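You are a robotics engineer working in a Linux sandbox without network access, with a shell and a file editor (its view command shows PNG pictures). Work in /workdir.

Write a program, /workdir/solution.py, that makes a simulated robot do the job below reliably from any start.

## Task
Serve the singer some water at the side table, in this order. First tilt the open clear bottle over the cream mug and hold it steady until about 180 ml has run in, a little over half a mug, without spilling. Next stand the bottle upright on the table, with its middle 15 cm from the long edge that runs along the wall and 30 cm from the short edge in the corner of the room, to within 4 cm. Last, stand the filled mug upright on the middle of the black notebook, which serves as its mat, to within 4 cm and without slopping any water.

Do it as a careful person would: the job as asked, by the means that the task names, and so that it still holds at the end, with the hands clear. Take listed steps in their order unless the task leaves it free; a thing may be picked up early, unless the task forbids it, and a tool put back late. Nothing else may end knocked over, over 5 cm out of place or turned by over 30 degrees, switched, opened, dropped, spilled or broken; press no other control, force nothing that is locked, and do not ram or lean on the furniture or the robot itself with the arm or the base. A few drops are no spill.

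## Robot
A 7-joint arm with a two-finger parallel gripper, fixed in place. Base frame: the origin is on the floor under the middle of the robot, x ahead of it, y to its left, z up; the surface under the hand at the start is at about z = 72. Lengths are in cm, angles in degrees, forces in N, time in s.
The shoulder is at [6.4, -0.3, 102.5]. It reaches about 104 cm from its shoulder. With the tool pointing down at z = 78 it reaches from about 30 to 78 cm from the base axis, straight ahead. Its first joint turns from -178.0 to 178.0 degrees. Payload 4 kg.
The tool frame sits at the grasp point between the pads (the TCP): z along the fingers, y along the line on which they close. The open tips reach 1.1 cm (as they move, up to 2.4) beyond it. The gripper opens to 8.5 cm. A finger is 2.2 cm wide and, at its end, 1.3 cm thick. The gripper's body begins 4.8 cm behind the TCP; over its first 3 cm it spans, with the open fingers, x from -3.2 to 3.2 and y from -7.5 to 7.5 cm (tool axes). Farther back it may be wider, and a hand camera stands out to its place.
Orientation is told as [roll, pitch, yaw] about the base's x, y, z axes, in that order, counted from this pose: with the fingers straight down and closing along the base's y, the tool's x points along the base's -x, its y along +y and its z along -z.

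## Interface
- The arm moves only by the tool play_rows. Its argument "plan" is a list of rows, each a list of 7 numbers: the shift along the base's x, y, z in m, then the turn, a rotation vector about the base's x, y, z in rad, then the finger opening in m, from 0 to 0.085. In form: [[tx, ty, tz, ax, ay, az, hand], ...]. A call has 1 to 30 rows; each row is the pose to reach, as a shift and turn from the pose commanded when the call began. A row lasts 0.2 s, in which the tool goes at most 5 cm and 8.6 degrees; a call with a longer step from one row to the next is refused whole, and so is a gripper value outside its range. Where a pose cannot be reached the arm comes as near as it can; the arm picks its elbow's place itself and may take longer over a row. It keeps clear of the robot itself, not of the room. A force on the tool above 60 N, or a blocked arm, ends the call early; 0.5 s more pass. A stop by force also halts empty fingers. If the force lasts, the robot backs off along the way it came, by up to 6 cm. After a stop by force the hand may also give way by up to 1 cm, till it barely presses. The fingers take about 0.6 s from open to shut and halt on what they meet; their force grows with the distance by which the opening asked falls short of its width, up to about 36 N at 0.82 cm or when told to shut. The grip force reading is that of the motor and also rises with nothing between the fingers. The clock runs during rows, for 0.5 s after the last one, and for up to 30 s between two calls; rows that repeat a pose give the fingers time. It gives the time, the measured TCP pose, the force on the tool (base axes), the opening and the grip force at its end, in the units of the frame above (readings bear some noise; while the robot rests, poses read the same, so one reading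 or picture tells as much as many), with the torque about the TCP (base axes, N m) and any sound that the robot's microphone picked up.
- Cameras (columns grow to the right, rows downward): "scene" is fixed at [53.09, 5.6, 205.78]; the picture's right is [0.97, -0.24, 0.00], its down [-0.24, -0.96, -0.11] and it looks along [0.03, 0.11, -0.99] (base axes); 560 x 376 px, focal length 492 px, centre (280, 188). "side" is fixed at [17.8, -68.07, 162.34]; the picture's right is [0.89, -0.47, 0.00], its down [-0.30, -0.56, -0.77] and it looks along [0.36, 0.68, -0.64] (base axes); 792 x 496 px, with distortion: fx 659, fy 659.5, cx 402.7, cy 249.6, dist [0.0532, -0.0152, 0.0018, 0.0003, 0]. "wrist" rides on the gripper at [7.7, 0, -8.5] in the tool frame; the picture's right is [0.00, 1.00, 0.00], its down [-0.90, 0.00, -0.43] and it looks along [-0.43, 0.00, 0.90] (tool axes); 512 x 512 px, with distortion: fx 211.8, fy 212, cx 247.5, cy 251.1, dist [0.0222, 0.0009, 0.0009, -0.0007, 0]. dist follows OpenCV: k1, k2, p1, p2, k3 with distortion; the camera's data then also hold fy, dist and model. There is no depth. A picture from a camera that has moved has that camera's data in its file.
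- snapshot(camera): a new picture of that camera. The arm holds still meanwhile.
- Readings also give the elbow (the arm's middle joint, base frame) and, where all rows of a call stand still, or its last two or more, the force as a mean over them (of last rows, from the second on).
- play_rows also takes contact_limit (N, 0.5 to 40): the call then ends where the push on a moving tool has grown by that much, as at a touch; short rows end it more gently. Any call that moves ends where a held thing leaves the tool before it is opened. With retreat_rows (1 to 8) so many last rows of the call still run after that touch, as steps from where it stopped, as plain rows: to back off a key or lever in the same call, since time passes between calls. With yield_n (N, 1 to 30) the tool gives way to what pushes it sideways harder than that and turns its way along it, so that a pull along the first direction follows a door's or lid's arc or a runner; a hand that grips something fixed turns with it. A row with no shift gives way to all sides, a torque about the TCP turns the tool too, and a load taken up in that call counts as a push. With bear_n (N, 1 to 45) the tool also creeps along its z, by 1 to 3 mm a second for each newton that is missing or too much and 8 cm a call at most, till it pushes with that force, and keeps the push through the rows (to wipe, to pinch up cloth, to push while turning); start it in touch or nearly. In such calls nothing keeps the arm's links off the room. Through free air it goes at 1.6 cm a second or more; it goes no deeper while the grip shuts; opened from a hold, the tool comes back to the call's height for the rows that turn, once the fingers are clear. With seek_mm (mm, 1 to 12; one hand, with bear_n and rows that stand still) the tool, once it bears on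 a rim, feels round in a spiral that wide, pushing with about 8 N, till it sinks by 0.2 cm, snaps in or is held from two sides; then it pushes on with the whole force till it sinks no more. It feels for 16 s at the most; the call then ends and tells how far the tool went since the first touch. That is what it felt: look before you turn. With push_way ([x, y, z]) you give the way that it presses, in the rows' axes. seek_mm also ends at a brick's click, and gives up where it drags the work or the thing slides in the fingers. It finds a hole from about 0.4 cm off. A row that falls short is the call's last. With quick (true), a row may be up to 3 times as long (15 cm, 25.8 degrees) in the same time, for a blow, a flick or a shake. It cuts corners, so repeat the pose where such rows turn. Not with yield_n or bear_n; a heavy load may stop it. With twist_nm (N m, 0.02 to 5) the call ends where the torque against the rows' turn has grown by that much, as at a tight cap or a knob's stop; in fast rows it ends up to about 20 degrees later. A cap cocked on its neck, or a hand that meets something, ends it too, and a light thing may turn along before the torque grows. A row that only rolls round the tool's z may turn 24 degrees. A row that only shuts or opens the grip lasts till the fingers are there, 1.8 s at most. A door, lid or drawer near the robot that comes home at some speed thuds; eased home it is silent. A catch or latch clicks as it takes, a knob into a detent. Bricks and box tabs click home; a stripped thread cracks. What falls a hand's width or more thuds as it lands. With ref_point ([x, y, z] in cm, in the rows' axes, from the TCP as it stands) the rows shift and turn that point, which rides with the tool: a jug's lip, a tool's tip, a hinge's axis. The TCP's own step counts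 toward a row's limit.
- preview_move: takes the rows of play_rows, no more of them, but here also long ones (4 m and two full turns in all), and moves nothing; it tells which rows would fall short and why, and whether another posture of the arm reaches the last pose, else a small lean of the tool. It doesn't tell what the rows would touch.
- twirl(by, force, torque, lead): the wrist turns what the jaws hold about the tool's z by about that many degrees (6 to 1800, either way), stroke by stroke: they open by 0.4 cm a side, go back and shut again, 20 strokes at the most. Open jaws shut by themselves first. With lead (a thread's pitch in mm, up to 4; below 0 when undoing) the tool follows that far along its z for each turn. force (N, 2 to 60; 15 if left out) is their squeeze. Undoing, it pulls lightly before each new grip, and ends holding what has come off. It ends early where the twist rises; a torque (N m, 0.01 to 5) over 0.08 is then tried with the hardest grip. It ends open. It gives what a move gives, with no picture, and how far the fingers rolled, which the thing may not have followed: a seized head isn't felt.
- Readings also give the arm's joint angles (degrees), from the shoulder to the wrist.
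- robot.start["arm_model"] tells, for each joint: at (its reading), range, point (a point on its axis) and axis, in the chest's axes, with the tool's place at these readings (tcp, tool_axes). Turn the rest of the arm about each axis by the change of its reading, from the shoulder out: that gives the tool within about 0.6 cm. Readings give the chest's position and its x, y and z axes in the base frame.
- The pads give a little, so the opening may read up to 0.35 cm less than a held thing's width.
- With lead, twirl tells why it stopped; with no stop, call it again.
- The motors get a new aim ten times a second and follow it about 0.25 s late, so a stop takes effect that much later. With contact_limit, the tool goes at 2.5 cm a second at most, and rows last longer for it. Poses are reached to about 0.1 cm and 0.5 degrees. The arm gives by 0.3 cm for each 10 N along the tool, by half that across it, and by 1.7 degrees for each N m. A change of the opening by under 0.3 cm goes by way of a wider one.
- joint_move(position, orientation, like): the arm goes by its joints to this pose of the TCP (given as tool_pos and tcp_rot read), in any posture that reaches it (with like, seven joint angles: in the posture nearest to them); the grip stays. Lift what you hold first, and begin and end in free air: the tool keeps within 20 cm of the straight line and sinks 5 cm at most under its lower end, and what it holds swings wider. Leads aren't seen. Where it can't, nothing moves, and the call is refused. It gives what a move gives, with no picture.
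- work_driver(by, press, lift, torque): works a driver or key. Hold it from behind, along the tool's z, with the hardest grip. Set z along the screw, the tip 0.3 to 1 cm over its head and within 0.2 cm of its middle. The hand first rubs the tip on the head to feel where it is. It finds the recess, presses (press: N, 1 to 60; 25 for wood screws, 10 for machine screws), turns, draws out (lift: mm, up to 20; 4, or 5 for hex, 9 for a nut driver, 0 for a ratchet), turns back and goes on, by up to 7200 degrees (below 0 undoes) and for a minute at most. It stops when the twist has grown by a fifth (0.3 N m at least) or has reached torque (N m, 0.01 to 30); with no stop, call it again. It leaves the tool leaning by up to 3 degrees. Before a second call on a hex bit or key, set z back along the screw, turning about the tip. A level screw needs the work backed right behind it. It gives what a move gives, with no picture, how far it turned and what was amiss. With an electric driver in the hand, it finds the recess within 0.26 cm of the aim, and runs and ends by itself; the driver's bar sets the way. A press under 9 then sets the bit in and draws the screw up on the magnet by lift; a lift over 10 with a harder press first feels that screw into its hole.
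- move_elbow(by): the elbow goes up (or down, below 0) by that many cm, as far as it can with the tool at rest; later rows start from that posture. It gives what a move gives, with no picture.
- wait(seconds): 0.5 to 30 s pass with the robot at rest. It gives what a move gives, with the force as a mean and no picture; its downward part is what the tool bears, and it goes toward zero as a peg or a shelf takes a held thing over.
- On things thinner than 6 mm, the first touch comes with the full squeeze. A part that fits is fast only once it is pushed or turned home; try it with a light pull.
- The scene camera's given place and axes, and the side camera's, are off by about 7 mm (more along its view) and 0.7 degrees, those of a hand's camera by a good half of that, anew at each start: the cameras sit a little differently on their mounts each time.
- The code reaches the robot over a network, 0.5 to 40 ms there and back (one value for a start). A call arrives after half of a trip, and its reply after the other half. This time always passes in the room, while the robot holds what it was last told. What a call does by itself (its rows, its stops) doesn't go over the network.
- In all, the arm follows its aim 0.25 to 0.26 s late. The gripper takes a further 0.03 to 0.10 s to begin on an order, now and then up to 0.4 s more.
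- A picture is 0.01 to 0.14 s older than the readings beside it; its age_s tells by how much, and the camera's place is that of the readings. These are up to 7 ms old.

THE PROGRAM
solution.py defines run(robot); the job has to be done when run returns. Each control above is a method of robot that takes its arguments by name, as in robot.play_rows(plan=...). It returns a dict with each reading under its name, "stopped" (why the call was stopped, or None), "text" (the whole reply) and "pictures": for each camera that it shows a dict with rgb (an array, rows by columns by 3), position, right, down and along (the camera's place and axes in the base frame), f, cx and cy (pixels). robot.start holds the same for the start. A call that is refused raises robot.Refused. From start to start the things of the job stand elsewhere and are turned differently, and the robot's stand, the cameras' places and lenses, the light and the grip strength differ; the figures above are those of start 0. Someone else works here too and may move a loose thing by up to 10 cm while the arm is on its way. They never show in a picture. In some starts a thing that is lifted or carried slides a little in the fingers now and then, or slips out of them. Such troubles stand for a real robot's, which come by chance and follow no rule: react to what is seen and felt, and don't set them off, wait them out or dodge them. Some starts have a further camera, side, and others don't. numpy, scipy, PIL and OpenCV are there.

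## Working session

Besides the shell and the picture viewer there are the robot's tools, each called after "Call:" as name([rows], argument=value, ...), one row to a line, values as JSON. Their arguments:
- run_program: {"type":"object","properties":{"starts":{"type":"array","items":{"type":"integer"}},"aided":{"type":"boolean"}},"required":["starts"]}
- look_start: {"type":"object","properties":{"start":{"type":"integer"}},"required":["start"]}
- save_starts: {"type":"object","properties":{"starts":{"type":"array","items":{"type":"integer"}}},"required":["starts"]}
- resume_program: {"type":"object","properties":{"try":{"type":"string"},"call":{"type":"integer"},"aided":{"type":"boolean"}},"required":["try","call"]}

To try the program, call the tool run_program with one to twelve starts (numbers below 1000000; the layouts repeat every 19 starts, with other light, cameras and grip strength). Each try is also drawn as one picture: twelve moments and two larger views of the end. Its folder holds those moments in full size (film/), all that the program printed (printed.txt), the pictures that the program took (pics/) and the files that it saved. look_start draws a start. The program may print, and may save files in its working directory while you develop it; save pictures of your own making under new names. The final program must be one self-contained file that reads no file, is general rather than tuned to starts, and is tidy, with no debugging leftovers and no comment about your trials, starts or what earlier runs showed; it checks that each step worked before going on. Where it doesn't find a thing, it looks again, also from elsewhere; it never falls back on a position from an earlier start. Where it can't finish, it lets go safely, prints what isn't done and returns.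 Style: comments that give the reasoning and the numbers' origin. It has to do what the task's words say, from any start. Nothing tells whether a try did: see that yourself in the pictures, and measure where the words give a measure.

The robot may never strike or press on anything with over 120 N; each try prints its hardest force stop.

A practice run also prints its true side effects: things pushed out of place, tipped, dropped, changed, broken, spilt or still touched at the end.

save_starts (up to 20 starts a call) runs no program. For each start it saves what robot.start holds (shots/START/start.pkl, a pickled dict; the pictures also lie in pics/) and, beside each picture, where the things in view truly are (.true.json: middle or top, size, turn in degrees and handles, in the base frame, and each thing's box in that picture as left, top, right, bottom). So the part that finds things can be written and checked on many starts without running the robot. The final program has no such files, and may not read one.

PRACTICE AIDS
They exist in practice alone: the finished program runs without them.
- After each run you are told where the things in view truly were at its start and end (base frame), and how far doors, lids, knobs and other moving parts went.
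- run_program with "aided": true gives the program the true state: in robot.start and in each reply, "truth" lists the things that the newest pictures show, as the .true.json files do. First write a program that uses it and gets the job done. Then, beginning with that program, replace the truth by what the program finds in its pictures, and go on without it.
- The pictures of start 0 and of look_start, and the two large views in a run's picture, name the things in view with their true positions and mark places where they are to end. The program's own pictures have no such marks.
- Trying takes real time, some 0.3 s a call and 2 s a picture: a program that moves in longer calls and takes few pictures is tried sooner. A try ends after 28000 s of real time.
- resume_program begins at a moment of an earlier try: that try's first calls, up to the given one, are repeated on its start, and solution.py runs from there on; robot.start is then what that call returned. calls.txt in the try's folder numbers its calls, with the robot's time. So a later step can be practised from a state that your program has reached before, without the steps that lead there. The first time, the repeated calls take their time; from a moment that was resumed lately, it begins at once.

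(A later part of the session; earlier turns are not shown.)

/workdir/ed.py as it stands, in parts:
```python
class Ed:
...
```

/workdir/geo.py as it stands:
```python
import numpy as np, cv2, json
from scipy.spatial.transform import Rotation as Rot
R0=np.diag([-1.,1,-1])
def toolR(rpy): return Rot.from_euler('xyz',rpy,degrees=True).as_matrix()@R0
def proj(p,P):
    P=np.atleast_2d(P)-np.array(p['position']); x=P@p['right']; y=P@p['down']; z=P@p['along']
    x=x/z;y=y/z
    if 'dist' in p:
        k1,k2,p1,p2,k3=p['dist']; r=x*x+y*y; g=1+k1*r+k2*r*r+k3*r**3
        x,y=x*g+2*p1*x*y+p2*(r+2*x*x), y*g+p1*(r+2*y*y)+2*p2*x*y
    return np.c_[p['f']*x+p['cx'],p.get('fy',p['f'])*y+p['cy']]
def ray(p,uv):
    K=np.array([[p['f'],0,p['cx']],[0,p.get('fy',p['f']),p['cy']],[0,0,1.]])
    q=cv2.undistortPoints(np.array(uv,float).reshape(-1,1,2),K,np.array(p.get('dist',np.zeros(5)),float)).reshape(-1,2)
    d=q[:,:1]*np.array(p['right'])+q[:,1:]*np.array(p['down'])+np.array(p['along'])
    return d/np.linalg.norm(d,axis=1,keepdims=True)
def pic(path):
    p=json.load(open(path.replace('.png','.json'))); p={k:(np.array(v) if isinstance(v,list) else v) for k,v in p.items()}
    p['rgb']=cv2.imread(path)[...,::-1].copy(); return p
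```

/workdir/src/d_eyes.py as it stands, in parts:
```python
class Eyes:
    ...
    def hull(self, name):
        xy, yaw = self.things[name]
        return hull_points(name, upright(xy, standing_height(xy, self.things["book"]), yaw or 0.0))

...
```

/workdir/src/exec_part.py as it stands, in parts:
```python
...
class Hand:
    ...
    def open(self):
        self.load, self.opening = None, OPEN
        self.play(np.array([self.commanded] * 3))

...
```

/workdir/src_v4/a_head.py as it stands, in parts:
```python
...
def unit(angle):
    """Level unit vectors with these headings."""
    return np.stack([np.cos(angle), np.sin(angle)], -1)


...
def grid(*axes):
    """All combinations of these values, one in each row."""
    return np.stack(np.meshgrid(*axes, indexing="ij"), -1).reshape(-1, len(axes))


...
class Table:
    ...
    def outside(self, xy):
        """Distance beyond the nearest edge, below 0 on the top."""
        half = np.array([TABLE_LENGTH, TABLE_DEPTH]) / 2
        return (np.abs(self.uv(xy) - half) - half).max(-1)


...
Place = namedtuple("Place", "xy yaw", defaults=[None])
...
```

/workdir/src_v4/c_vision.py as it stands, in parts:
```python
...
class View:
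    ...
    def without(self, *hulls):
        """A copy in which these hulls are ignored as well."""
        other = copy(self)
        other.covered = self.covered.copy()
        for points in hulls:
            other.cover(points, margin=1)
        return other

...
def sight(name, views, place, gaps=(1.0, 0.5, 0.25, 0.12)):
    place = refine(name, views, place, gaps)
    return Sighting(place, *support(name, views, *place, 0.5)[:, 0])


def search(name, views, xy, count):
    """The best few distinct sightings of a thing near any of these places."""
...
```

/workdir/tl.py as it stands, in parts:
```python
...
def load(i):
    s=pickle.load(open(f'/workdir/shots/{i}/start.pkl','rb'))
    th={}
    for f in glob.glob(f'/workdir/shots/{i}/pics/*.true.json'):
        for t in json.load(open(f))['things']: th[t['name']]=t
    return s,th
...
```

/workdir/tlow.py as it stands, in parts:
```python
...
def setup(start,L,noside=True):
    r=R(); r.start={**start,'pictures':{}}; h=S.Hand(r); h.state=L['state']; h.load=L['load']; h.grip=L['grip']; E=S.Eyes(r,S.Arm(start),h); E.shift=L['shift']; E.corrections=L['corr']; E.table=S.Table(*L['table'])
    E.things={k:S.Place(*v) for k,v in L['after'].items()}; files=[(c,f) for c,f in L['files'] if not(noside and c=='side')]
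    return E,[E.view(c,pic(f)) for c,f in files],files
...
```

View /workdir/pics/a.jpg

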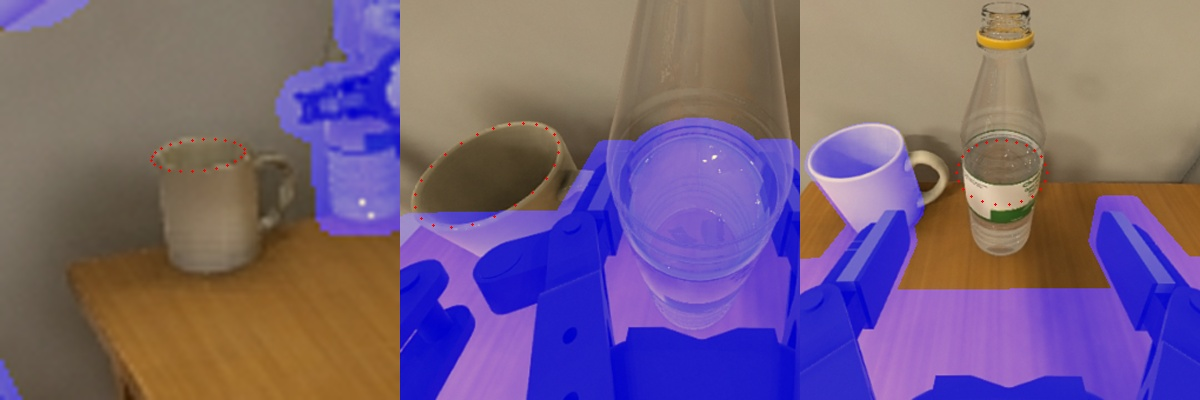

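```bash
cd /workdir; export OMP_NUM_THREADS=1; cat > tnull.py <<'E'
from tlow import *
rng=np.random.default_rng(0); rows=[]; part=int(sys.argv[1])
for d in sorted(glob.glob('runs/01[45]*'))[part::2]:
    start,looks=pickle.load(open(d+'/looks.pkl','rb'))
    for L in looks:
        if L['needed']!=('mug',) or L['load']!='bottle': continue
        E,views,files=setup(start,L); n='mug'; views=[v.without(*[E.hull(o) for o in E.things if o not in(n,'book')]) for v in views]; p=E.things[n]
        t=S.sight(n,views,p,(.5,.25,.12)); st=np.arange(-12,12.1,1); xy=p.xy+S.grid(st,st); xy=xy[(E.table.outside(xy)<0)&(np.linalg.norm(xy-p.xy,axis=1)<12.5)]
        rival=[s for s in S.search(n,views,xy,3) if np.linalg.norm(s.place.xy-p.xy)>2]
        for k in range(25):
            xy=p.xy+rng.uniform(3,10)*S.unit(rng.uniform(0,7))
            if E.table.outside(xy)>-3: continue
            f=S.sight(n,views,S.Place(xy),(.5,.25,.12))
            if np.linalg.norm(f.place.xy-p.xy)>2: rows.append((f.score/(f.seen+.1),f.belief,t.score/(t.seen+.1),t.belief,rival[0].belief if rival else 0,int(d[-2:])))
np.save(f'null{part}.npy',rows)
E
python3 tnull.py 0 & python3 tnull.py 1; wait; python3 - <<'E'
import numpy as np
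np.set_printoptions(precision=2,suppress=True,linewidth=200)
r=np.vstack([np.load(f'/workdir/null{p}.npy') for p in(0,1)]); print(len(r),'null ratio pct',np.percentile(r[:,0],[50,90,95,99,100]))
u=np.unique(r[:,2:],axis=0); print('true ratio,belief,rival'); print(u[:8]); print('rival max',np.sort(u[:,2])[-6:], 'min margin',np.sort(u[:,1]-u[:,2])[:6])
for th in(.18,.2,.22,.27):
  for lo,m in((.38,.15),(.3,.1),(.25,.08)):
    re=r[:,3]>np.maximum(lo,r[:,1]+m); print(th,lo,m,'relocated %.3f false confirm %.4f'%(re.mean(),((r[:,0]>th)&~re).mean()),end=' | ')
  print()
E
```

```text
1098 null ratio pct [0.06 0.15 0.18 0.23 0.35]
true ratio,belief,rival
[[ 0.25  0.22  0.07 67.  ]
 [ 0.37  0.24  0.2  62.  ]
 [ 0.38  0.32  0.11 67.  ]
 [ 0.43  0.36  0.18 67.  ]
 [ 0.43  0.38  0.21 69.  ]
 [ 0.47  0.42  0.08 70.  ]
 [ 0.49  0.43  0.17 62.  ]
 [ 0.5   0.42  0.2  63.  ]]
rival max [0.21 0.21 0.22 0.23 0.24 0.24] min margin [0.04 0.12 0.15 0.17 0.18 0.2 ]
0.18 0.38 0.15 relocated 0.844 false confirm 0.0082 | 0.18 0.3 0.1 relocated 0.965 false confirm 0.0018 | 0.18 0.25 0.08 relocated 0.965 false confirm 0.0018 | 
0.2 0.38 0.15 relocated 0.844 false confirm 0.0064 | 0.2 0.3 0.1 relocated 0.965 false confirm 0.0018 | 0.2 0.25 0.08 relocated 0.965 false confirm 0.0018 | 
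0.22 0.38 0.15 relocated 0.844 false confirm 0.0027 | 0.22 0.3 0.1 relocated 0.965 false confirm 0.0018 | 0.22 0.25 0.08 relocated 0.965 false confirm 0.0018 | 
0.27 0.38 0.15 relocated 0.844 false confirm 0.0009 | 0.27 0.3 0.1 relocated 0.965 false confirm 0.0000 | 0.27 0.25 0.08 relocated 0.965 false confirm 0.0000 | 
```

```bash
cd /workdir && wc -l src/*.py && cat build.sh
```

```text
  136 src/a_head.py
  535 src/b_motion.py
  377 src/c_vision.py
  120 src/d_eyes.py
  371 src/d_job.py
  120 src/exec_part.py
   33 src/spy.py
   35 src/x1.py
   10 src/x2.py
 1737 total
#!/bin/bash
# ./build.sh -> dev build (logging);  ./build.sh final -> clean build
cd /workdir; P="src/a_head.py src/b_motion.py src/exec_part.py src/c_vision.py src/d_eyes.py src/d_job.py"
if [ "$1" = final ]; then cat $P | grep -v '^ *DBG(' > solution.py; else cat $P src/spy.py > solution.py; fi
python3 -c "import ast;ast.parse(open('/workdir/solution.py').read())"
```

```bash
cd /workdir && cat src/d_eyes.py
```

```text
class Eyes:
    """Knows where the table and the things on it are, and keeps that up to date."""

    def __init__(self, robot, arm, hand):
        self.robot, self.arm, self.hand = robot, arm, hand
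        self.cameras = list(robot.start["pictures"])
        self.shift = np.zeros(3)      # of the hand camera on its mount
        self.corrections = {}         # of the fixed cameras
        self.table, self.things = None, {}

    def view(self, camera, picture=None):
        picture = picture or self.robot.snapshot(camera=camera)["pictures"][camera]
        view, hand = View(camera, picture), self.hand
        view.tool = hand.tool
        view.move(self.correction(view))
        cover_robot(view, self.arm, hand.q, hand.state["grip_width"])
        if hand.load:
            view.cover(hull_points(hand.load, hand.foot), margin=2)
        return view

    def correction(self, view):
        if view.camera == "wrist":
            return pose(view.tool[:3, :3] @ self.shift)
        return self.corrections.get(view.camera, np.eye(4))

    def calibrate_hand_camera(self, views):
        """From views that were taken before any correction; they are corrected too."""
        self.shift = camera_shift(views, views[-1].tool)
        for view in views:
            view.move(self.correction(view))

    def calibrate_fixed_camera(self, view):
        """Bring a fixed camera into line with what the hand camera has found."""
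        def cues_at(gap):
            places = {**self.things, "table": Place(self.table.corner, self.table.yaw)}
            return [cue for name, (xy, yaw) in places.items()
                    for cue in CUES[name](view, xy[None], np.array([yaw or 0.0]), gap)]

        middle = upright(self.table.xy((TABLE_LENGTH / 2, TABLE_DEPTH / 2)), TABLE_Z, 0)
        freedoms = np.diag([1, 1, 0.7, 0.007, 0.007, 0.012])
        motion = best_motion(view, cues_at, middle, freedoms, (2, 1.4, 1, 0.7, 0.5, 0.3, 0.2, 0.1))[0]
        self.corrections[view.camera] = np.linalg.inv(motion) @ self.correction(view)

    def hull(self, name):
        xy, yaw = self.things[name]
        return hull_points(name, upright(xy, standing_height(xy, self.things["book"]), yaw or 0.0))

    def track(self, name, views):
        """Confirm a thing's place, or find where it has been moved to.  Gives False where
        these views don't show it, and raises Trouble where they show that it is gone."""
        others = [other for other in self.things if other not in (name, "book")]
        views = [view.without(*map(self.hull, others)) for view in views]
        old = self.things[name]
        if name != "book":
            height = standing_height(old.xy, self.things["book"]) - TABLE_Z
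            views = [view.lowered(height) for view in views]
        found = sight(name, views, old, (0.5, 0.25, 0.12))
        # It may have been moved by up to 10 cm.  The notebook then still fits its old place in part.
        if found.belief < (0.6 if name == "book" else 0.45):
            steps = np.arange(-12, 12.1, 2 if name == "book" else 1)
            xy = old.xy + grid(steps, steps)
            xy = xy[(self.table.outside(xy) < 0) & (np.linalg.norm(xy - old.xy, axis=1) < 12.5)]
            elsewhere = search(name, views, xy, 2)[0]
            if elsewhere.belief > max(0.38, found.belief + (0.05 if name == "book" else 0.15)):
                found = elsewhere
        DBG(name, found, old)
        if found.score < 0.27 * (found.seen + 0.1):
            if found.seen > 0.9 and found.belief < 0.15 and name in ("bottle", "mug", "book"):
                raise Trouble(f"the {name} is not where it was")
            return False
        (xy, yaw), step = found.place, found.place.xy - old.xy
        moved = np.linalg.norm(step) > 2
        if not moved:
            # Little is taken from a glimpse of a part, or of the distance in one slanting view.
            ray = lifted(xy, TABLE_Z + 8) - views[0].position
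            level = ray[:2] / np.linalg.norm(ray) * (len(views) == 1)
            xy = old.xy + (step - level * (step @ level)) * min(1, found.seen / 0.6)
        if name == "mug":
            yaw, clearness = handle_yaw(views, xy)
            if old.yaw is not None and not moved and clearness < 0.6:
                yaw = old.yaw
        self.things[name] = Place(xy, yaw)
        return True

    def update(self, *needed, cameras=None):
        """Look at all things again.  Tells whether the needed ones were seen."""
        views = [self.view(camera) for camera in cameras or self.cameras]
        seen = {name: self.track(name, views) for name in list(self.things)}
        return all(seen[name] for name in needed)

    def grip_offset(self):
        """How far the held thing's ring or rim has moved forward and up from where the
        hand's grip has it; None if the picture doesn't show it."""
        view = self.view("wrist")
        view.covered[:] = 0
        (forward, _, up), score = held_offset(self.hand.load, view, self.hand.foot)
        DBG("grip", forward, up, score)
        return np.array([forward, up]) if score > 0.27 else None

    def check_grip(self):
        """Bring the hand's grip up to date.  Tells whether the held thing was seen."""
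        hand, offset = self.hand, self.grip_offset()
        if offset is None:
            return False
        # What is less than the measuring error is left alone.
        forward, up = offset * (np.abs(offset).max() > 0.3)
        if hand.load == "mug":
            change = pose((forward, 0, up))
        else:
            # The bottle's neck is far from the pads; it goes sideways by a turn about them.
            pads = pose(hand.grip[:3, 3])
            lever = RING_BAND[1] + up - pads[2, 3]
            turn = np.arctan2(forward, lever)
            change = (pads @ pose(turn=(0, turn, 0)) @ np.linalg.inv(pads)
                      @ pose((0, 0, np.hypot(forward, lever) - lever + up)))
        hand.grip = np.linalg.inv(change) @ hand.grip
        DBG("held", hand.grip[:3, 3], np.degrees(np.arcsin(-hand.grip[2, 2]*.99999)))
        return True
```

```bash
cd /workdir && cat tmove.py tmove_sum.py; cat src/a_head.py
```

```text
# at each recorded look, pretend that a thing was believed 3..10 cm off: is it found again?
import sys,pickle,glob,numpy as np,solution as S,collections
from geo import pic
S.DBG=lambda *a:None
noside='noside' in sys.argv; part=int(sys.argv[1]); rng=np.random.default_rng(part); res=[]
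class R: pass
for d in sorted(glob.glob('runs/014*'))[part::2]:
    start,looks=pickle.load(open(d+'/looks.pkl','rb')); arm=S.Arm(start); r=R(); r.start={**start,'pictures':{}}
    for j,L in enumerate(looks):
        if L['who']=='carry_out' and j%3: continue
        h=S.Hand(r); h.state=L['state']; h.load=L['load']; h.grip=L['grip']; E=S.Eyes(r,arm,h); E.shift=L['shift']; E.corrections=L['corr']; E.table=S.Table(*L['table'])
        views=[E.view(c,pic(f)) for c,f in L['files'] if not(noside and c=='side')]; true={k:S.Place(*v) for k,v in L['after'].items()}
        names=L['needed'] or [n for n in(('mug',) if L['load']=='bottle' else ('book',))]
        for n in names:
            for dist in (0,rng.uniform(3,6),rng.uniform(6,10)):
                for _ in range(50):
                    xy=true[n].xy+dist*S.unit(rng.uniform(0,7))
                    if dist==0 or E.table.outside(xy)<-3 and all(np.linalg.norm(xy-o.xy)>S.RADII[n]+S.RADII[k] for k,o in true.items() if k!=n and k!='book'): break
                E.things=dict(true); E.things[n]=S.Place(xy,true[n].yaw)
                try:
                    ok=E.track(n,views); e=np.linalg.norm(E.things[n].xy-true[n].xy); o='unseen' if not ok else 'ok' if e<1 else 'near' if e<2 else 'WRONG'
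                except S.Trouble: o='gone'; e=0
                res.append((L['who'],L['load'],n,dist>0,o,d[-2:],L['call'],round(float(e),1)))
pickle.dump(res,open(f'tmove{part}.pkl','wb'))
import pickle,collections
res=sum((pickle.load(open(f'tmove{p}.pkl','rb')) for p in(0,1)),[]); C=collections.defaultdict(collections.Counter)
for r in res: C[(r[0],str(r[1]),r[2])][('moved ' if r[3] else 'still ')+r[4]]+=1
for k in sorted(C): print(*k,dict(sorted(C[k].items())))
print([r[:3]+r[5:] for r in res if r[4]=='WRONG'][:12])
"""Pour 180 ml from the bottle into the mug, stand the bottle on its spot, and
stand the mug on the notebook.

Lengths are in cm and forces in N.  Angles are in radians unless a name or a
comment says degrees.  Poses are 4x4 matrices in the base frame.
"""
from collections import Counter, namedtuple
from copy import copy
from itertools import combinations, product

import cv2
import numpy as np
from scipy.spatial.transform import Rotation

# ---------------------------------------------------------------- the task
POUR_ML = 180.0
SPOT = (30.0, 15.0)       # from the short edge in the corner, from the edge at the wall

# ------------------------------------------------- measured sizes of things
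TABLE_Z, TABLE_LENGTH, TABLE_DEPTH = 72.0, 115.5, 52.3
WALL_GAP = (3.0, 0.5)     # free beyond the short edge and the long edge
BOTTLE_R, BOTTLE_H, LIP_R = 3.2, 21.3, 1.3
MUG_R, MUG_H = 3.9, 9.5
POT_R, POT_H = 4.0, 9.8
CAP_R, CAP_H = 1.6, 1.3
BOOK_SIZE, BOOK_H = (15.5, 21.0), 1.3
RADII = {"book": 7.0, "pot": POT_R, "cap": CAP_R, "mug": MUG_R, "bottle": BOTTLE_R}
OPEN = 8.5
# Things are carried this high.  That clears the notebook, and what slips in the fingers
# comes to stand on the table before it can leave them.
CLEAR = 2.8


class Trouble(Exception):
    """A step cannot be done safely."""


# ------------------------------------------------------------------ geometry
def unit(angle):
    """Level unit vectors with these headings."""
    return np.stack([np.cos(angle), np.sin(angle)], -1)


def heading(v):
    return np.arctan2(v[..., 1], v[..., 0])


def wrap(angle):
    return (angle + np.pi) % (2 * np.pi) - np.pi


def grid(*axes):
    """All combinations of these values, one in each row."""
    return np.stack(np.meshgrid(*axes, indexing="ij"), -1).reshape(-1, len(axes))


def lifted(xy, z):
    """Points from level coordinates and heights."""
    xy, z = np.asarray(xy, float), np.asarray(z, float)
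    return np.stack(np.broadcast_arrays(xy[..., 0], xy[..., 1], z), -1)


def pose(position=(0, 0, 0), turn=(0, 0, 0)):
    """Poses from positions and rotation vectors."""
    position, turn = np.broadcast_arrays(np.asarray(position, float), np.array(turn, float))
    out = np.zeros(position.shape[:-1] + (4, 4))
    out[..., :3, :3] = Rotation.from_rotvec(turn.reshape(-1, 3).copy()).as_matrix().reshape(
        position.shape + (3,))
    out[..., :3, 3] = position
    out[..., 3, 3] = 1
    return out


def upright(xy, z, yaw):
    """Pose of a thing that stands upright with the middle of its foot at xy, z."""
    return pose(lifted(xy, z), lifted((0, 0), yaw))


def hold(pitch, height):
    """The tool in the frame of an upright thing: on its axis at this height,
    pointing along the thing's x and down by pitch, the hand camera on top."""
    pitch = np.asarray(pitch, float)
    forward = pose(lifted((0, 0), height), (pitch + np.pi / 2)[..., None] * [0, 1, 0])
    return forward @ pose(turn=(0, 0, np.pi))


def shifted(poses, by):
    out = poses.copy()
    out[..., :3, 3] += by
    return out


def apply(poses, points):
    """Points given in each pose's frame, in the base frame."""
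    return points @ poses[..., :3, :3].swapaxes(-1, -2) + poses[..., None, :3, 3]


def turn_between(a, b):
    """Rotation vectors, in base axes, that turn poses a into poses b."""
    change = b[..., :3, :3] @ a[..., :3, :3].swapaxes(-1, -2)
    return Rotation.from_matrix(change.reshape(-1, 3, 3)).as_rotvec().reshape(change.shape[:-1])


class Table:
    """The table top: u runs from the corner along the wall, v away from the wall."""

    def __init__(self, corner, yaw):
        self.corner, self.yaw = np.asarray(corner, float), float(yaw)
        self.axes = np.array([unit(yaw), unit(yaw - np.pi / 2)])

    def uv(self, xy):
        return (np.asarray(xy)[..., :2] - self.corner) @ self.axes.T

    def xy(self, uv):
        return self.corner + np.asarray(uv) @ self.axes

    def outside(self, xy):
        """Distance beyond the nearest edge, below 0 on the top."""
        half = np.array([TABLE_LENGTH, TABLE_DEPTH]) / 2
        return (np.abs(self.uv(xy) - half) - half).max(-1)


# A thing's place: the middle of its foot, and the heading of its handle or its short side.
Place = namedtuple("Place", "xy yaw", defaults=[None])


def beyond_book(xy, book):
    """Distance beyond the notebook's nearest edge, below 0 on its cover."""
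    offset = (xy - book.xy) @ unit(book.yaw + np.array([0, np.pi / 2])).T
    return (np.abs(offset) - np.array(BOOK_SIZE) / 2).max(-1)


def standing_height(xy, book):
    return TABLE_Z + BOOK_H * (beyond_book(xy, book) < 0)
```

```bash
cd /workdir && cat src/d_job.py src/exec_part.py
```

```text
# ------------------------------------------------------------------ the job
ML_WEIGHT = 0.00981
ENOUGH_ML = POUR_ML - 15      # a shortfall beyond this is no error of weighing
# Near level, each degree of tilt lets 0.22 N of water out of this bottle, and at
# 98 degrees that line comes to no weight at all.  Both were weighed in the hand.
WEIGHT_A_DEGREE, EMPTY_DEGREES = 0.22, 98.0
# Of the 4 cm allowed, this much may be used.  The rest is for the error of the pictures,
# and for the handle, by which the mug's middle may be taken to lie 1.9 cm off its axis.
NEAR_ENOUGH = {"bottle": 2.8, "mug": 2.0}
# Places over the table to look at: two that cover it, then others if something is missing.
SURVEY = [[(30, 18), (85, 18)], [(55, 30), (15, 30)], [(100, 35), (60, 12)]]


class Job:
    def __init__(self, robot):
        self.robot, self.arm, self.hand = robot, Arm(robot.start), Hand(robot)
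        self.eyes = Eyes(robot, self.arm, self.hand)
        self.surveyed = False
        self.handle = 0.0                    # its heading in the frame of the held mug
        self.way_out = []                    # poses that lead the open hand clear, last first
        self.aim, self.tilt = None, 0.0      # the pouring's place, heading and side; degrees
        self.full_weight, self.poured = None, 0.0

    @property
    def room(self):
        return Room(self.arm, self.eyes.table, dict(self.eyes.things))

    def goal(self, name):
        return self.eyes.table.xy(SPOT) if name == "bottle" else self.eyes.things["book"].xy

    def miss(self, name):
        """How far a thing stands from its goal."""
        if name not in self.eyes.things:
            return np.inf
        return np.linalg.norm(self.eyes.things[name].xy - self.goal(name))

    def steps_left(self):
        """What is still to do, in its order, by what has last been seen and weighed."""
        steps = [("find the things", self.survey, self.surveyed),
                 (f"pour {POUR_ML:.0f} ml into the mug", self.pour, self.poured > ENOUGH_ML),
                 ("stand the bottle on its spot", lambda: self.stand("bottle"),
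                  self.miss("bottle") < NEAR_ENOUGH["bottle"]),
                 ("stand the mug on the notebook", lambda: self.stand("mug"),
                  self.miss("mug") < NEAR_ENOUGH["mug"])]
        return [(text, step) for text, step, done in steps if not done]

    # ---- getting about with an empty hand
    def go(self, goal):
        """Take a posture, in hops so short that the robot's own way hardly differs from
        the one that has been checked.  A hop that it refuses is left out, or asked again."""
        way, cost = self.room.route(self.hand.q, goal)
        DBG("go", len(way), cost)
        if cost > UNSAFE / 2:
            raise Trouble("no safe way was found for the arm")
        for end in way:
            begin = self.hand.q
            hops = int(np.abs(end - begin).max() / np.radians(50)) + 1
            for q in np.linspace(begin, end, hops + 1)[1:]:
                try:
                    self.hand.take_posture(self.arm, q)
                except self.robot.Refused:
                    DBG("REFUSED", np.degrees(self.hand.q), np.degrees(q))
                    if np.allclose(q, end):
                        self.hand.take_posture(self.arm, q)

    def survey(self):
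        """Find the table and everything on it, from high above with the hand camera."""
        eyes, hand = self.eyes, self.hand
        first = eyes.table is None
        views = [eyes.view(camera, self.robot.start["pictures"][camera] if first else None)
                 for camera in (eyes.cameras if first else ["wrist"])]
        if first:
            eyes.table = find_table(views)
        eyes.things, views = {}, [view for view in views if view.camera == "wrist"]
        for targets in SURVEY:
            for xy in sorted(eyes.table.xy(targets), key=lambda xy: np.linalg.norm(xy - hand.tool[:2, 3])):
                self.go(plan_view(self.room, xy, 50, hand.q, heading(-eyes.table.axes[1])))
                views.append(eyes.view("wrist"))
            if not eyes.shift.any():
                eyes.calibrate_hand_camera(views)
                eyes.table = find_table(views, eyes.table)
            found = find_things(views[-4:], eyes.table)
            DBG("survey", found)
            missing = [name for name in found if found[name].belief < 0.38]
            if not missing:
                break
        if {"bottle", "mug", "book"} & set(missing):
            raise Trouble("not found standing on the table: " + ", ".join(missing))
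        eyes.things = {name: found[name].place for name in found if found[name].belief > 0.3}
        eyes.track("mug", views[-4:])
        for camera in eyes.cameras:
            if camera not in ("wrist", *eyes.corrections):
                eyes.calibrate_fixed_camera(eyes.view(camera))
        self.surveyed = True

    # ---- picking up
    def pick_up(self, name, planner):
        """Grasp a thing in a way that suits the steps to come, and lift it clear."""
        hand, eyes = self.hand, self.eyes
        for _ in range(5):
            room = self.room
            plan, _ = planner(room.changed(**{name: None}), plan_grasp(room, name, hand.q))
            choice = {key: value[0] for key, value in plan.choices.items()}
            DBG("plan", name, plan.cost, {k: v for k, v in choice.items() if np.ndim(v) == 0})
            grip, yaw = choice["grip"], choice["yaw"]
            if name == "bottle":
                # Its ring will be at the picture's very top, so the camera's true height counts.
                grip = shifted(grip, (0, 0, -grip[2, :3] @ eyes.shift))
            self.go(choice["q_above"])
            if self.approach(name, yaw, grip, room):
                break
        else:
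            raise Trouble(f"the {name} keeps being moved")
        hand.shut()
        if not hand.spans(name):
            raise Trouble(f"the fingers missed the {name}")

        level, place = self.room.level(name), eyes.things.pop(name)
        self.handle = (place.yaw or 0.0) - yaw
        # The pads have centred it between them.  How deep it sits there shows in a picture.
        hand.load, hand.grip = name, np.linalg.inv(upright(hand.tool[:2, 3], level, yaw)) @ hand.tool
        offset = eyes.grip_offset()
        if offset is not None and abs(offset[1]) < 0.6:
            hand.grip = shifted(hand.grip, (-offset[0], 0, 0))
        hand.first_grip = hand.grip
        hand.move_to(shifted(hand.tool, (0, 0, TABLE_Z + CLEAR - level)))
        if hand.weight(1) < 0.7:
            raise Trouble(f"the {name} did not come up")

    def approach(self, name, yaw, grip, planned):
        """Feel the way in by stages, with a look before each.  If something has been moved since
        the plan was made, back out and give False."""
        hand, eyes = self.hand, self.eyes
        for stage in range(3):
            # At the entry, much of the thing is out of the picture or behind the fingers.
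            if not eyes.update(name, cameras=["wrist"] if stage else None) and stage < 2:
                raise Trouble(f"the {name} cannot be seen")
            room = self.room
            if room.differs_from(planned):
                self.withdraw()
                return False
            grasp = upright(room.things[name].xy, room.level(name), yaw) @ grip
            above, near, entry = way_in(name, grasp)
            self.way_out.append((above, near, entry)[stage])
            # The bottle would tip at a push of 1 N.  The mug only just fits between the pads,
            # which may nudge it into line.
            force = 4.0 if name == "mug" and stage else 1.0
            if hand.feel_toward((near, entry, grasp)[stage], force=force):
                raise Trouble(f"the hand touched something on its way to the {name}")
        return True

    def withdraw(self):
        """Draw the open hand back from whatever is between the fingers, and up."""
        while self.way_out:
            self.hand.move_to(self.way_out.pop())

    # ---- carrying
    def held_plans(self):
        choices = dict(foot=self.hand.foot, grip=self.hand.grip, handle=self.handle)
        return Plans(self.hand.q[None], np.zeros(1), {k: np.array([v]) for k, v in choices.items()})

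    def look(self, *needed):
        """Look at the room, and last of all at what is held, which must not have slid."""
        if not self.eyes.update(*needed):
            raise Trouble(f"the {needed[0]} cannot be seen")
        self.eyes.check_grip()
        if self.hand.slide > 1.2:
            raise Trouble(f"the {self.hand.load} has slid in the fingers")
        return self.room

    def bring(self, planner, *needed):
        """Carry the held thing to the place that the planner gives with its plan, and
        plan anew whenever something has moved.  Gives the plan's choices."""
        room = self.look()
        for _ in range(8):
            plan, xy = planner(room, self.held_plans())
            DBG("carry", plan.cost, {k: v for k, v in plan.choices.items() if np.ndim(v) == 1})
            if self.carry_out(plan, xy, room) and not self.look(*needed).differs_from(room):
                return {key: value[0] for key, value in plan.choices.items()}
            room = self.room
        raise Trouble("the way is interrupted again and again")

    def carry_out(self, plan, xy, planned):
        """Go by feel, and look every 10 cm, so that a thing that slides down is not dragged
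        over the table.  Tells whether all went as planned."""
        hand = self.hand
        up, over, down = carry(hand.load, plan, xy, TABLE_Z + CLEAR)
        to_foot = np.linalg.inv(plan.choices["grip"][0])
        hand.glide(up.path)
        for piece in pieces(over.path, 10) + pieces(down.path, 10):
            if self.look().differs_from(planned):
                return False
            if hand.feel_along(lambda s: piece(s) @ to_foot @ hand.grip):
                # A slide in the fingers jolts the hand as a touch does, but leaves no push.
                if np.linalg.norm(hand.mean_force(1)[:2]) > 0.6 or not self.eyes.check_grip():
                    raise Trouble(f"the {hand.load} has met something")
                self.look()
                return False
        return True

    def lower_and_let_go(self):
        """Lower the held thing upright till it touches, and only then open the fingers."""
        hand, name = self.hand, self.hand.load
        xy, yaw = hand.foot[:2, 3], heading(hand.foot[:2, 0])
        level, heights = standing_height(xy, self.eyes.things["book"]), [np.inf]
        end = upright(xy, min(hand.foot[2, 3], level) - 2, yaw) @ hand.grip
        while True:
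            # Rows of 0.12 cm: the stop comes 0.25 s late, which then presses with under 10 N.
            begin = upright(xy, hand.foot[2, 3], yaw) @ hand.grip
            if not hand.feel_along(straight(begin, end), force=2.5, step=0.12):
                raise Trouble(f"the {name} met nothing to stand on")
            heights.append(hand.foot[2, 3])
            DBG("touch", heights[-1] - level, hand.state["force"])
            # A slide can feel like a touch, so one that comes early has to come twice.
            if heights[-1] < level + 0.4 or heights[-1] > heights[-2] - 0.3:
                break
        self.eyes.things[name] = Place(xy, yaw + self.handle if name == "mug" else None)
        hand.open()
        self.way_out = list(way_in(name, hand.tool))
        self.withdraw()

    def stand(self, name):
        """Stand the bottle or the mug on its goal, and see where it has come to stand."""
        def planner(room, plans):
            # If no grip that can be had here will do there, the thing is first taken to where
            # it can be grasped from any side: 9 cm clear of all else, at an easy 50 cm.
            easy = SHOULDER_XY + 50 * unit(heading(plans.choices["foot"][0, :2, 3] - SHOULDER_XY))
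            return plan_to_stand(room, name, plans, [room.with_finger_room(self.goal(name)),
                                                     *room.free_places(name, easy, 9)])

        if self.hand.load != name:
            self.pick_up(name, planner)
        self.bring(planner, *(["book"] if name == "mug" else []))
        self.lower_and_let_go()
        if not self.eyes.update(name):
            raise Trouble(f"the {name} cannot be seen")

    # ---- pouring
    def pour(self):
        def planner(room, plans):
            plan = plan_bottle(room, plans, room.with_finger_room(self.goal("bottle")))
            return plan, plan.choices["beside"][0, :2, 3]

        if self.hand.load != "bottle":
            self.pick_up("bottle", planner)
        choice = self.bring(planner, "mug")
        self.aim = self.eyes.things["mug"].xy, choice["end_yaw"], choice["side"]
        self.meter_out()
        self.tilt_to(0)

    def tilt_to(self, degrees, degrees_a_second=25.0):
        """Tilt the bottle about its lip, which stays over the mug."""
        path = tilt_path(*self.aim, self.hand.grip, *np.radians([self.tilt, degrees]))
        self.hand.glide(path, degrees_a_second=degrees_a_second)
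        self.tilt = degrees

    def meter_out(self):
        """Pour by weight.  Before and after, the bottle is weighed well short of pouring."""
        resting = EMPTY_DEGREES - self.hand.weight(2) / WEIGHT_A_DEGREE - 14
        for rounds in range(5):
            reached = self.tilt
            self.tilt_to(resting)
            weight = self.hand.weight(12 if self.full_weight else 24)
            self.full_weight = self.full_weight or weight
            self.poured = (self.full_weight - weight) / ML_WEIGHT
            DBG("poured", self.poured, weight)
            if self.poured > ENOUGH_ML:
                return
            if rounds < 4:
                wanted = self.full_weight - POUR_ML * ML_WEIGHT
                # Begin a little short of where the water should come, or where it last ran.
                short = 0.25 * (weight - wanted)
                self.let_run(max(reached, EMPTY_DEGREES - (weight + short) / WEIGHT_A_DEGREE), wanted)
        raise Trouble("too little water came out")

    def let_run(self, degrees, wanted):
        """From this tilt go on in small steps, each held steady, till the bottle is this light."""
        hand = self.hand
        if np.linalg.norm(self.look("mug").things["mug"].xy - self.aim[0]) > 1:
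            raise Trouble("the mug is no longer under the bottle")
        self.tilt_to(degrees, 8)
        # Short weighings are good to 0.1 N and lag the flow by 0.2 N, so they stop well short.
        while self.tilt < np.degrees(LAST_TILT) and (lack := hand.weight(2) - wanted) > 0.7:
            self.tilt_on(min(2, 0.4 * lack / WEIGHT_A_DEGREE), 5)
        # The flow dies down in 3 s.  Then a weighing that is good to 4 ml sets the last step,
        # in which only 0.18 N a degree run out, since the tail of that flow isn't waited for.
        hand.weight(3)
        lack = hand.weight(16) - wanted
        self.tilt_on(np.clip(lack / 0.18, 0, 3), 0.6)
        hand.weight(5)

    def tilt_on(self, degrees, degrees_a_second):
        """Tilt further, if the lip is still where it should be."""
        offset = self.eyes.grip_offset()
        DBG("tilt", self.tilt, degrees, -self.hand.state["mean force"][2] if "mean force" in self.hand.state else 0)
        if offset is not None and np.abs(offset).max() > 1.2:
            raise Trouble("the bottle has slid in the fingers")
        self.tilt_to(min(self.tilt + degrees, np.degrees(LAST_TILT)), degrees_a_second)

    # ---- when a step has gone wrong
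    def let_go_safely(self):
        """Stand whatever is still held on a free place, and clear the hand."""
        hand = self.hand
        self.surveyed = False
        if hand.load and self.tilt:
            self.tilt_to(self.tilt - 12)      # that stops the flow
            self.eyes.check_grip()
            self.tilt_to(0)
        self.tilt = 0.0
        if hand.load:
            self.find_room_to_let_go()
        if hand.load:
            self.lower_and_let_go()
        elif hand.opening < OPEN:
            self.way_out = list(way_in("mug", hand.tool))
            hand.open()
        self.withdraw()

    def find_room_to_let_go(self):
        """Take the held thing, as it now sits in the fingers, to where it can be let go."""
        def planner(room, plans):
            return plan_to_stand(room, hand.load, plans, room.free_places(hand.load, hand.foot[:2, 3], 1))

        hand = self.hand
        for _ in range(3):
            try:
                self.eyes.check_grip()
                hand.first_grip = hand.grip
                if not self.can_let_go_here():
                    self.bring(planner)
                return
            except Trouble as trouble:
                print(f"While finding room to let go: {trouble}")
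                if not hand.load:
                    return

    def can_let_go_here(self):
        hand, room = self.hand, self.room
        name, xy = hand.load, hand.foot[:2, 3]
        after = room.changed(**{name: Place(xy)})
        grasp = upright(xy[None], after.level(name), heading(hand.foot[:2, 0])) @ hand.grip
        return (room.is_free(name, xy[None])[0]
                and after.follow(hand.q[None], leave_legs(name, grasp))[1][0] < 20)


def run(robot):
    job, tries = Job(robot), Counter()
    while job.steps_left():
        text, step = job.steps_left()[0]
        # Every setback leads to a new survey, so only its failures count against that.
        tries[text] += 1
        if tries[text] > 10:
            break
        try:
            step()
            if step == job.survey:
                del tries[text]
        except (Trouble, robot.Refused) as trouble:
            print(f"While trying to {text}: {trouble}")
            try:
                job.let_go_safely()
            except (Trouble, robot.Refused) as more:
                print(f"While letting go: {more}")
                break
    if job.steps_left():
        print("Not done: " + "; ".join(text for text, _ in job.steps_left()))
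    else:
        print(f"Done: {job.poured:.0f} ml poured, the bottle {job.miss('bottle'):.1f} cm "
              f"and the mug {job.miss('mug'):.1f} cm from their places")
# ------------------------------------------------------------------- moving
class Hand:
    """The robot's controls, in terms of poses and paths."""

    def __init__(self, robot):
        self.robot, self.state, self.opening = robot, robot.start, OPEN
        self.load = None      # the name of what is held
        self.grip = None      # the tool in that thing's frame
        self.first_grip = None
        self.commanded = self.tool

    @property
    def tool(self):
        turn = Rotation.from_euler("xyz", self.state["tcp_rot"], degrees=True)
        out = pose(self.state["tool_pos"])
        out[:3, :3] = turn.as_matrix() @ TOOL_DOWN
        return out

    @property
    def foot(self):
        """The pose of what is held."""
        return self.tool @ np.linalg.inv(self.grip)

    @property
    def slide(self):
        """How far what is held has moved in the fingers; a turn of 8 degrees counts as 1.2."""
        return max(self.grip[2, 3] - self.first_grip[2, 3],
                   8.5 * np.linalg.norm(turn_between(self.grip, self.first_grip)))

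    @property
    def q(self):
        return np.radians(self.state["joint angles"])

    def play(self, poses, **options):
        """One row per pose.  Tells whether the call was stopped."""
        rows = np.c_[(poses - self.commanded)[:, :3, 3] / 100, turn_between(self.commanded, poses),
                     np.full(len(poses), self.opening / 100)]
        reply = self.robot.play_rows(plan=rows.tolist(), **options)
        self.take_reply(reply, poses[-1])
        return bool(reply["stopped"])

    def take_reply(self, reply, goal):
        """Keep the readings of a call, and make sure that it went as it should."""
        narrowed, self.state = self.state["grip_width"] - reply["grip_width"], reply
        # A push of 20 N would bend the arm by less than this.
        short = pose_error(self.tool, goal) > 1.0
        self.commanded = self.tool if short or reply["stopped"] else goal
        if self.load and narrowed > 0.5:
            name = self.load
            # The thinnest part that the fingers could still hold is the bottle's neck.
            if reply["grip_width"] < 1.5 * LIP_R:
                self.load = None
            raise Trouble(f"the {name} slipped in the fingers")
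        if short and not reply["stopped"]:
            raise Trouble("a move fell short")

    def spans(self, name):
        """Whether the fingers are on this thing's wall.  They press in by about 0.4 cm."""
        return -0.9 < self.state["grip_width"] - 2 * RADII[name] < 0.3

    def glide(self, path, speed=14.0, degrees_a_second=25.0):
        """Follow a path from rest to rest, gently enough for open water."""
        self.come_to(path(0))
        length, degrees = extent(path)
        if length < 0.25 and degrees < 0.1:
            return
        rows = 5 * max(length / speed, degrees / degrees_a_second, np.sqrt(length / 5), 0.6)
        calls = int(np.ceil(rows / 30))
        ease = (1 - np.cos(np.linspace(0, np.pi, int(np.ceil(rows / calls)) + 1)[1:])) / 2
        for call in range(calls):
            poses = np.array([path((call + s) / calls).reshape(4, 4) for s in ease])
            if self.play(poses):
                raise Trouble(f"a move was {self.state['stopped']}")

    def move_to(self, goal):
        self.glide(straight(self.commanded, goal.reshape(4, 4)))

    def come_to(self, goal):
        if pose_error(self.commanded, goal) > 0.5:
            self.move_to(goal)

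    def feel_along(self, path, force=1.0, step=0.5):
        """Follow a path slowly, in rows of this length, and tell whether that was cut short
        by a change of force.  A touch does that, and so does a load that the table takes over."""
        self.come_to(path(0))
        length, degrees = extent(path)
        rows = int(np.ceil(max(2, length / step, degrees / 3)))
        for marks in np.array_split(np.linspace(0, 1, rows + 1)[1:], int(np.ceil(rows / 30))):
            if self.play(np.array([path(s).reshape(4, 4) for s in marks]), contact_limit=force):
                return True
        return False

    def feel_toward(self, goal, **options):
        return self.feel_along(straight(self.commanded, goal), **options)

    def take_posture(self, arm, q):
        goal = arm.forward(q[None])[0][0]
        angles = Rotation.from_matrix(goal[:3, :3] @ TOOL_DOWN).as_euler("xyz", degrees=True)
        self.take_reply(self.robot.joint_move(position=goal[:3, 3].tolist(), orientation=angles.tolist(),
                                              like=np.degrees(q).tolist()), goal)
        if self.state["stopped"]:
            raise Trouble(f"a move was {self.state['stopped']}")

    def shut(self):
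        self.opening = 0.0
        self.play(np.array([self.commanded] * 3))

    def open(self):
        self.load, self.opening = None, OPEN
        self.play(np.array([self.commanded] * 3))

    def mean_force(self, seconds):
        """Its noise is about 0.16 N in a mean over 1 s, and falls with the root of the time."""
        self.take_reply(self.robot.wait(seconds=seconds), self.commanded)
        return np.array(self.state["mean force"])

    def weight(self, seconds):
        return -self.mean_force(seconds)[2]
```

```bash
cd /workdir && cp -r src src_v5 && python3 - <<'E'
from ed import Ed
with Ed('d_eyes.py') as e:
    e('max(0.38, found.belief + (0.05 if name == "book" else 0.15))','max(0.3 if name == "mug" else 0.38, found.belief + (0.05 if name == "book" else 0.1))')
    e('0.27 * (found.seen + 0.1)','0.2 * (found.seen + 0.1)')
E
./build.sh && export OMP_NUM_THREADS=1 && (time timeout 560 python3 tmove.py 0 noside & timeout 560 python3 tmove.py 1 noside; wait) 2>&1 | tail -5; python3 tmove_sum.py
```

```text
real	2m33.994s
user	2m31.341s
sys	0m0.506s
approach0 None bottle {'moved ok': 36, 'still ok': 18}
approach0 None mug {'moved ok': 54, 'still ok': 27}
approach1 None bottle {'moved ok': 36, 'still ok': 18}
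approach1 None mug {'moved gone': 1, 'moved ok': 52, 'moved unseen': 1, 'still ok': 27}
approach2 None bottle {'moved ok': 36, 'still ok': 18}
approach2 None mug {'moved gone': 1, 'moved ok': 28, 'moved unseen': 25, 'still ok': 27}
bring bottle mug {'moved gone': 1, 'moved ok': 98, 'moved unseen': 9, 'still ok': 52, 'still unseen': 2}
bring mug book {'moved ok': 92, 'still ok': 46}
carry_out bottle mug {'moved WRONG': 3, 'moved ok': 39, 'still ok': 21}
carry_out mug book {'moved ok': 68, 'still ok': 34}
let_run bottle mug {'moved ok': 24, 'moved unseen': 2, 'still ok': 13}
stand None bottle {'moved ok': 24, 'still ok': 12}
stand None mug {'moved WRONG': 1, 'moved gone': 3, 'moved ok': 20, 'still ok': 12}
[('carry_out', 'bottle', 'mug', '53', 66, 4.7), ('carry_out', 'bottle', 'mug', '53', 66, 7.3), ('carry_out', 'bottle', 'mug', '58', 81, 2.6), ('stand', None, 'mug', '62', 389, 3.5)]
```

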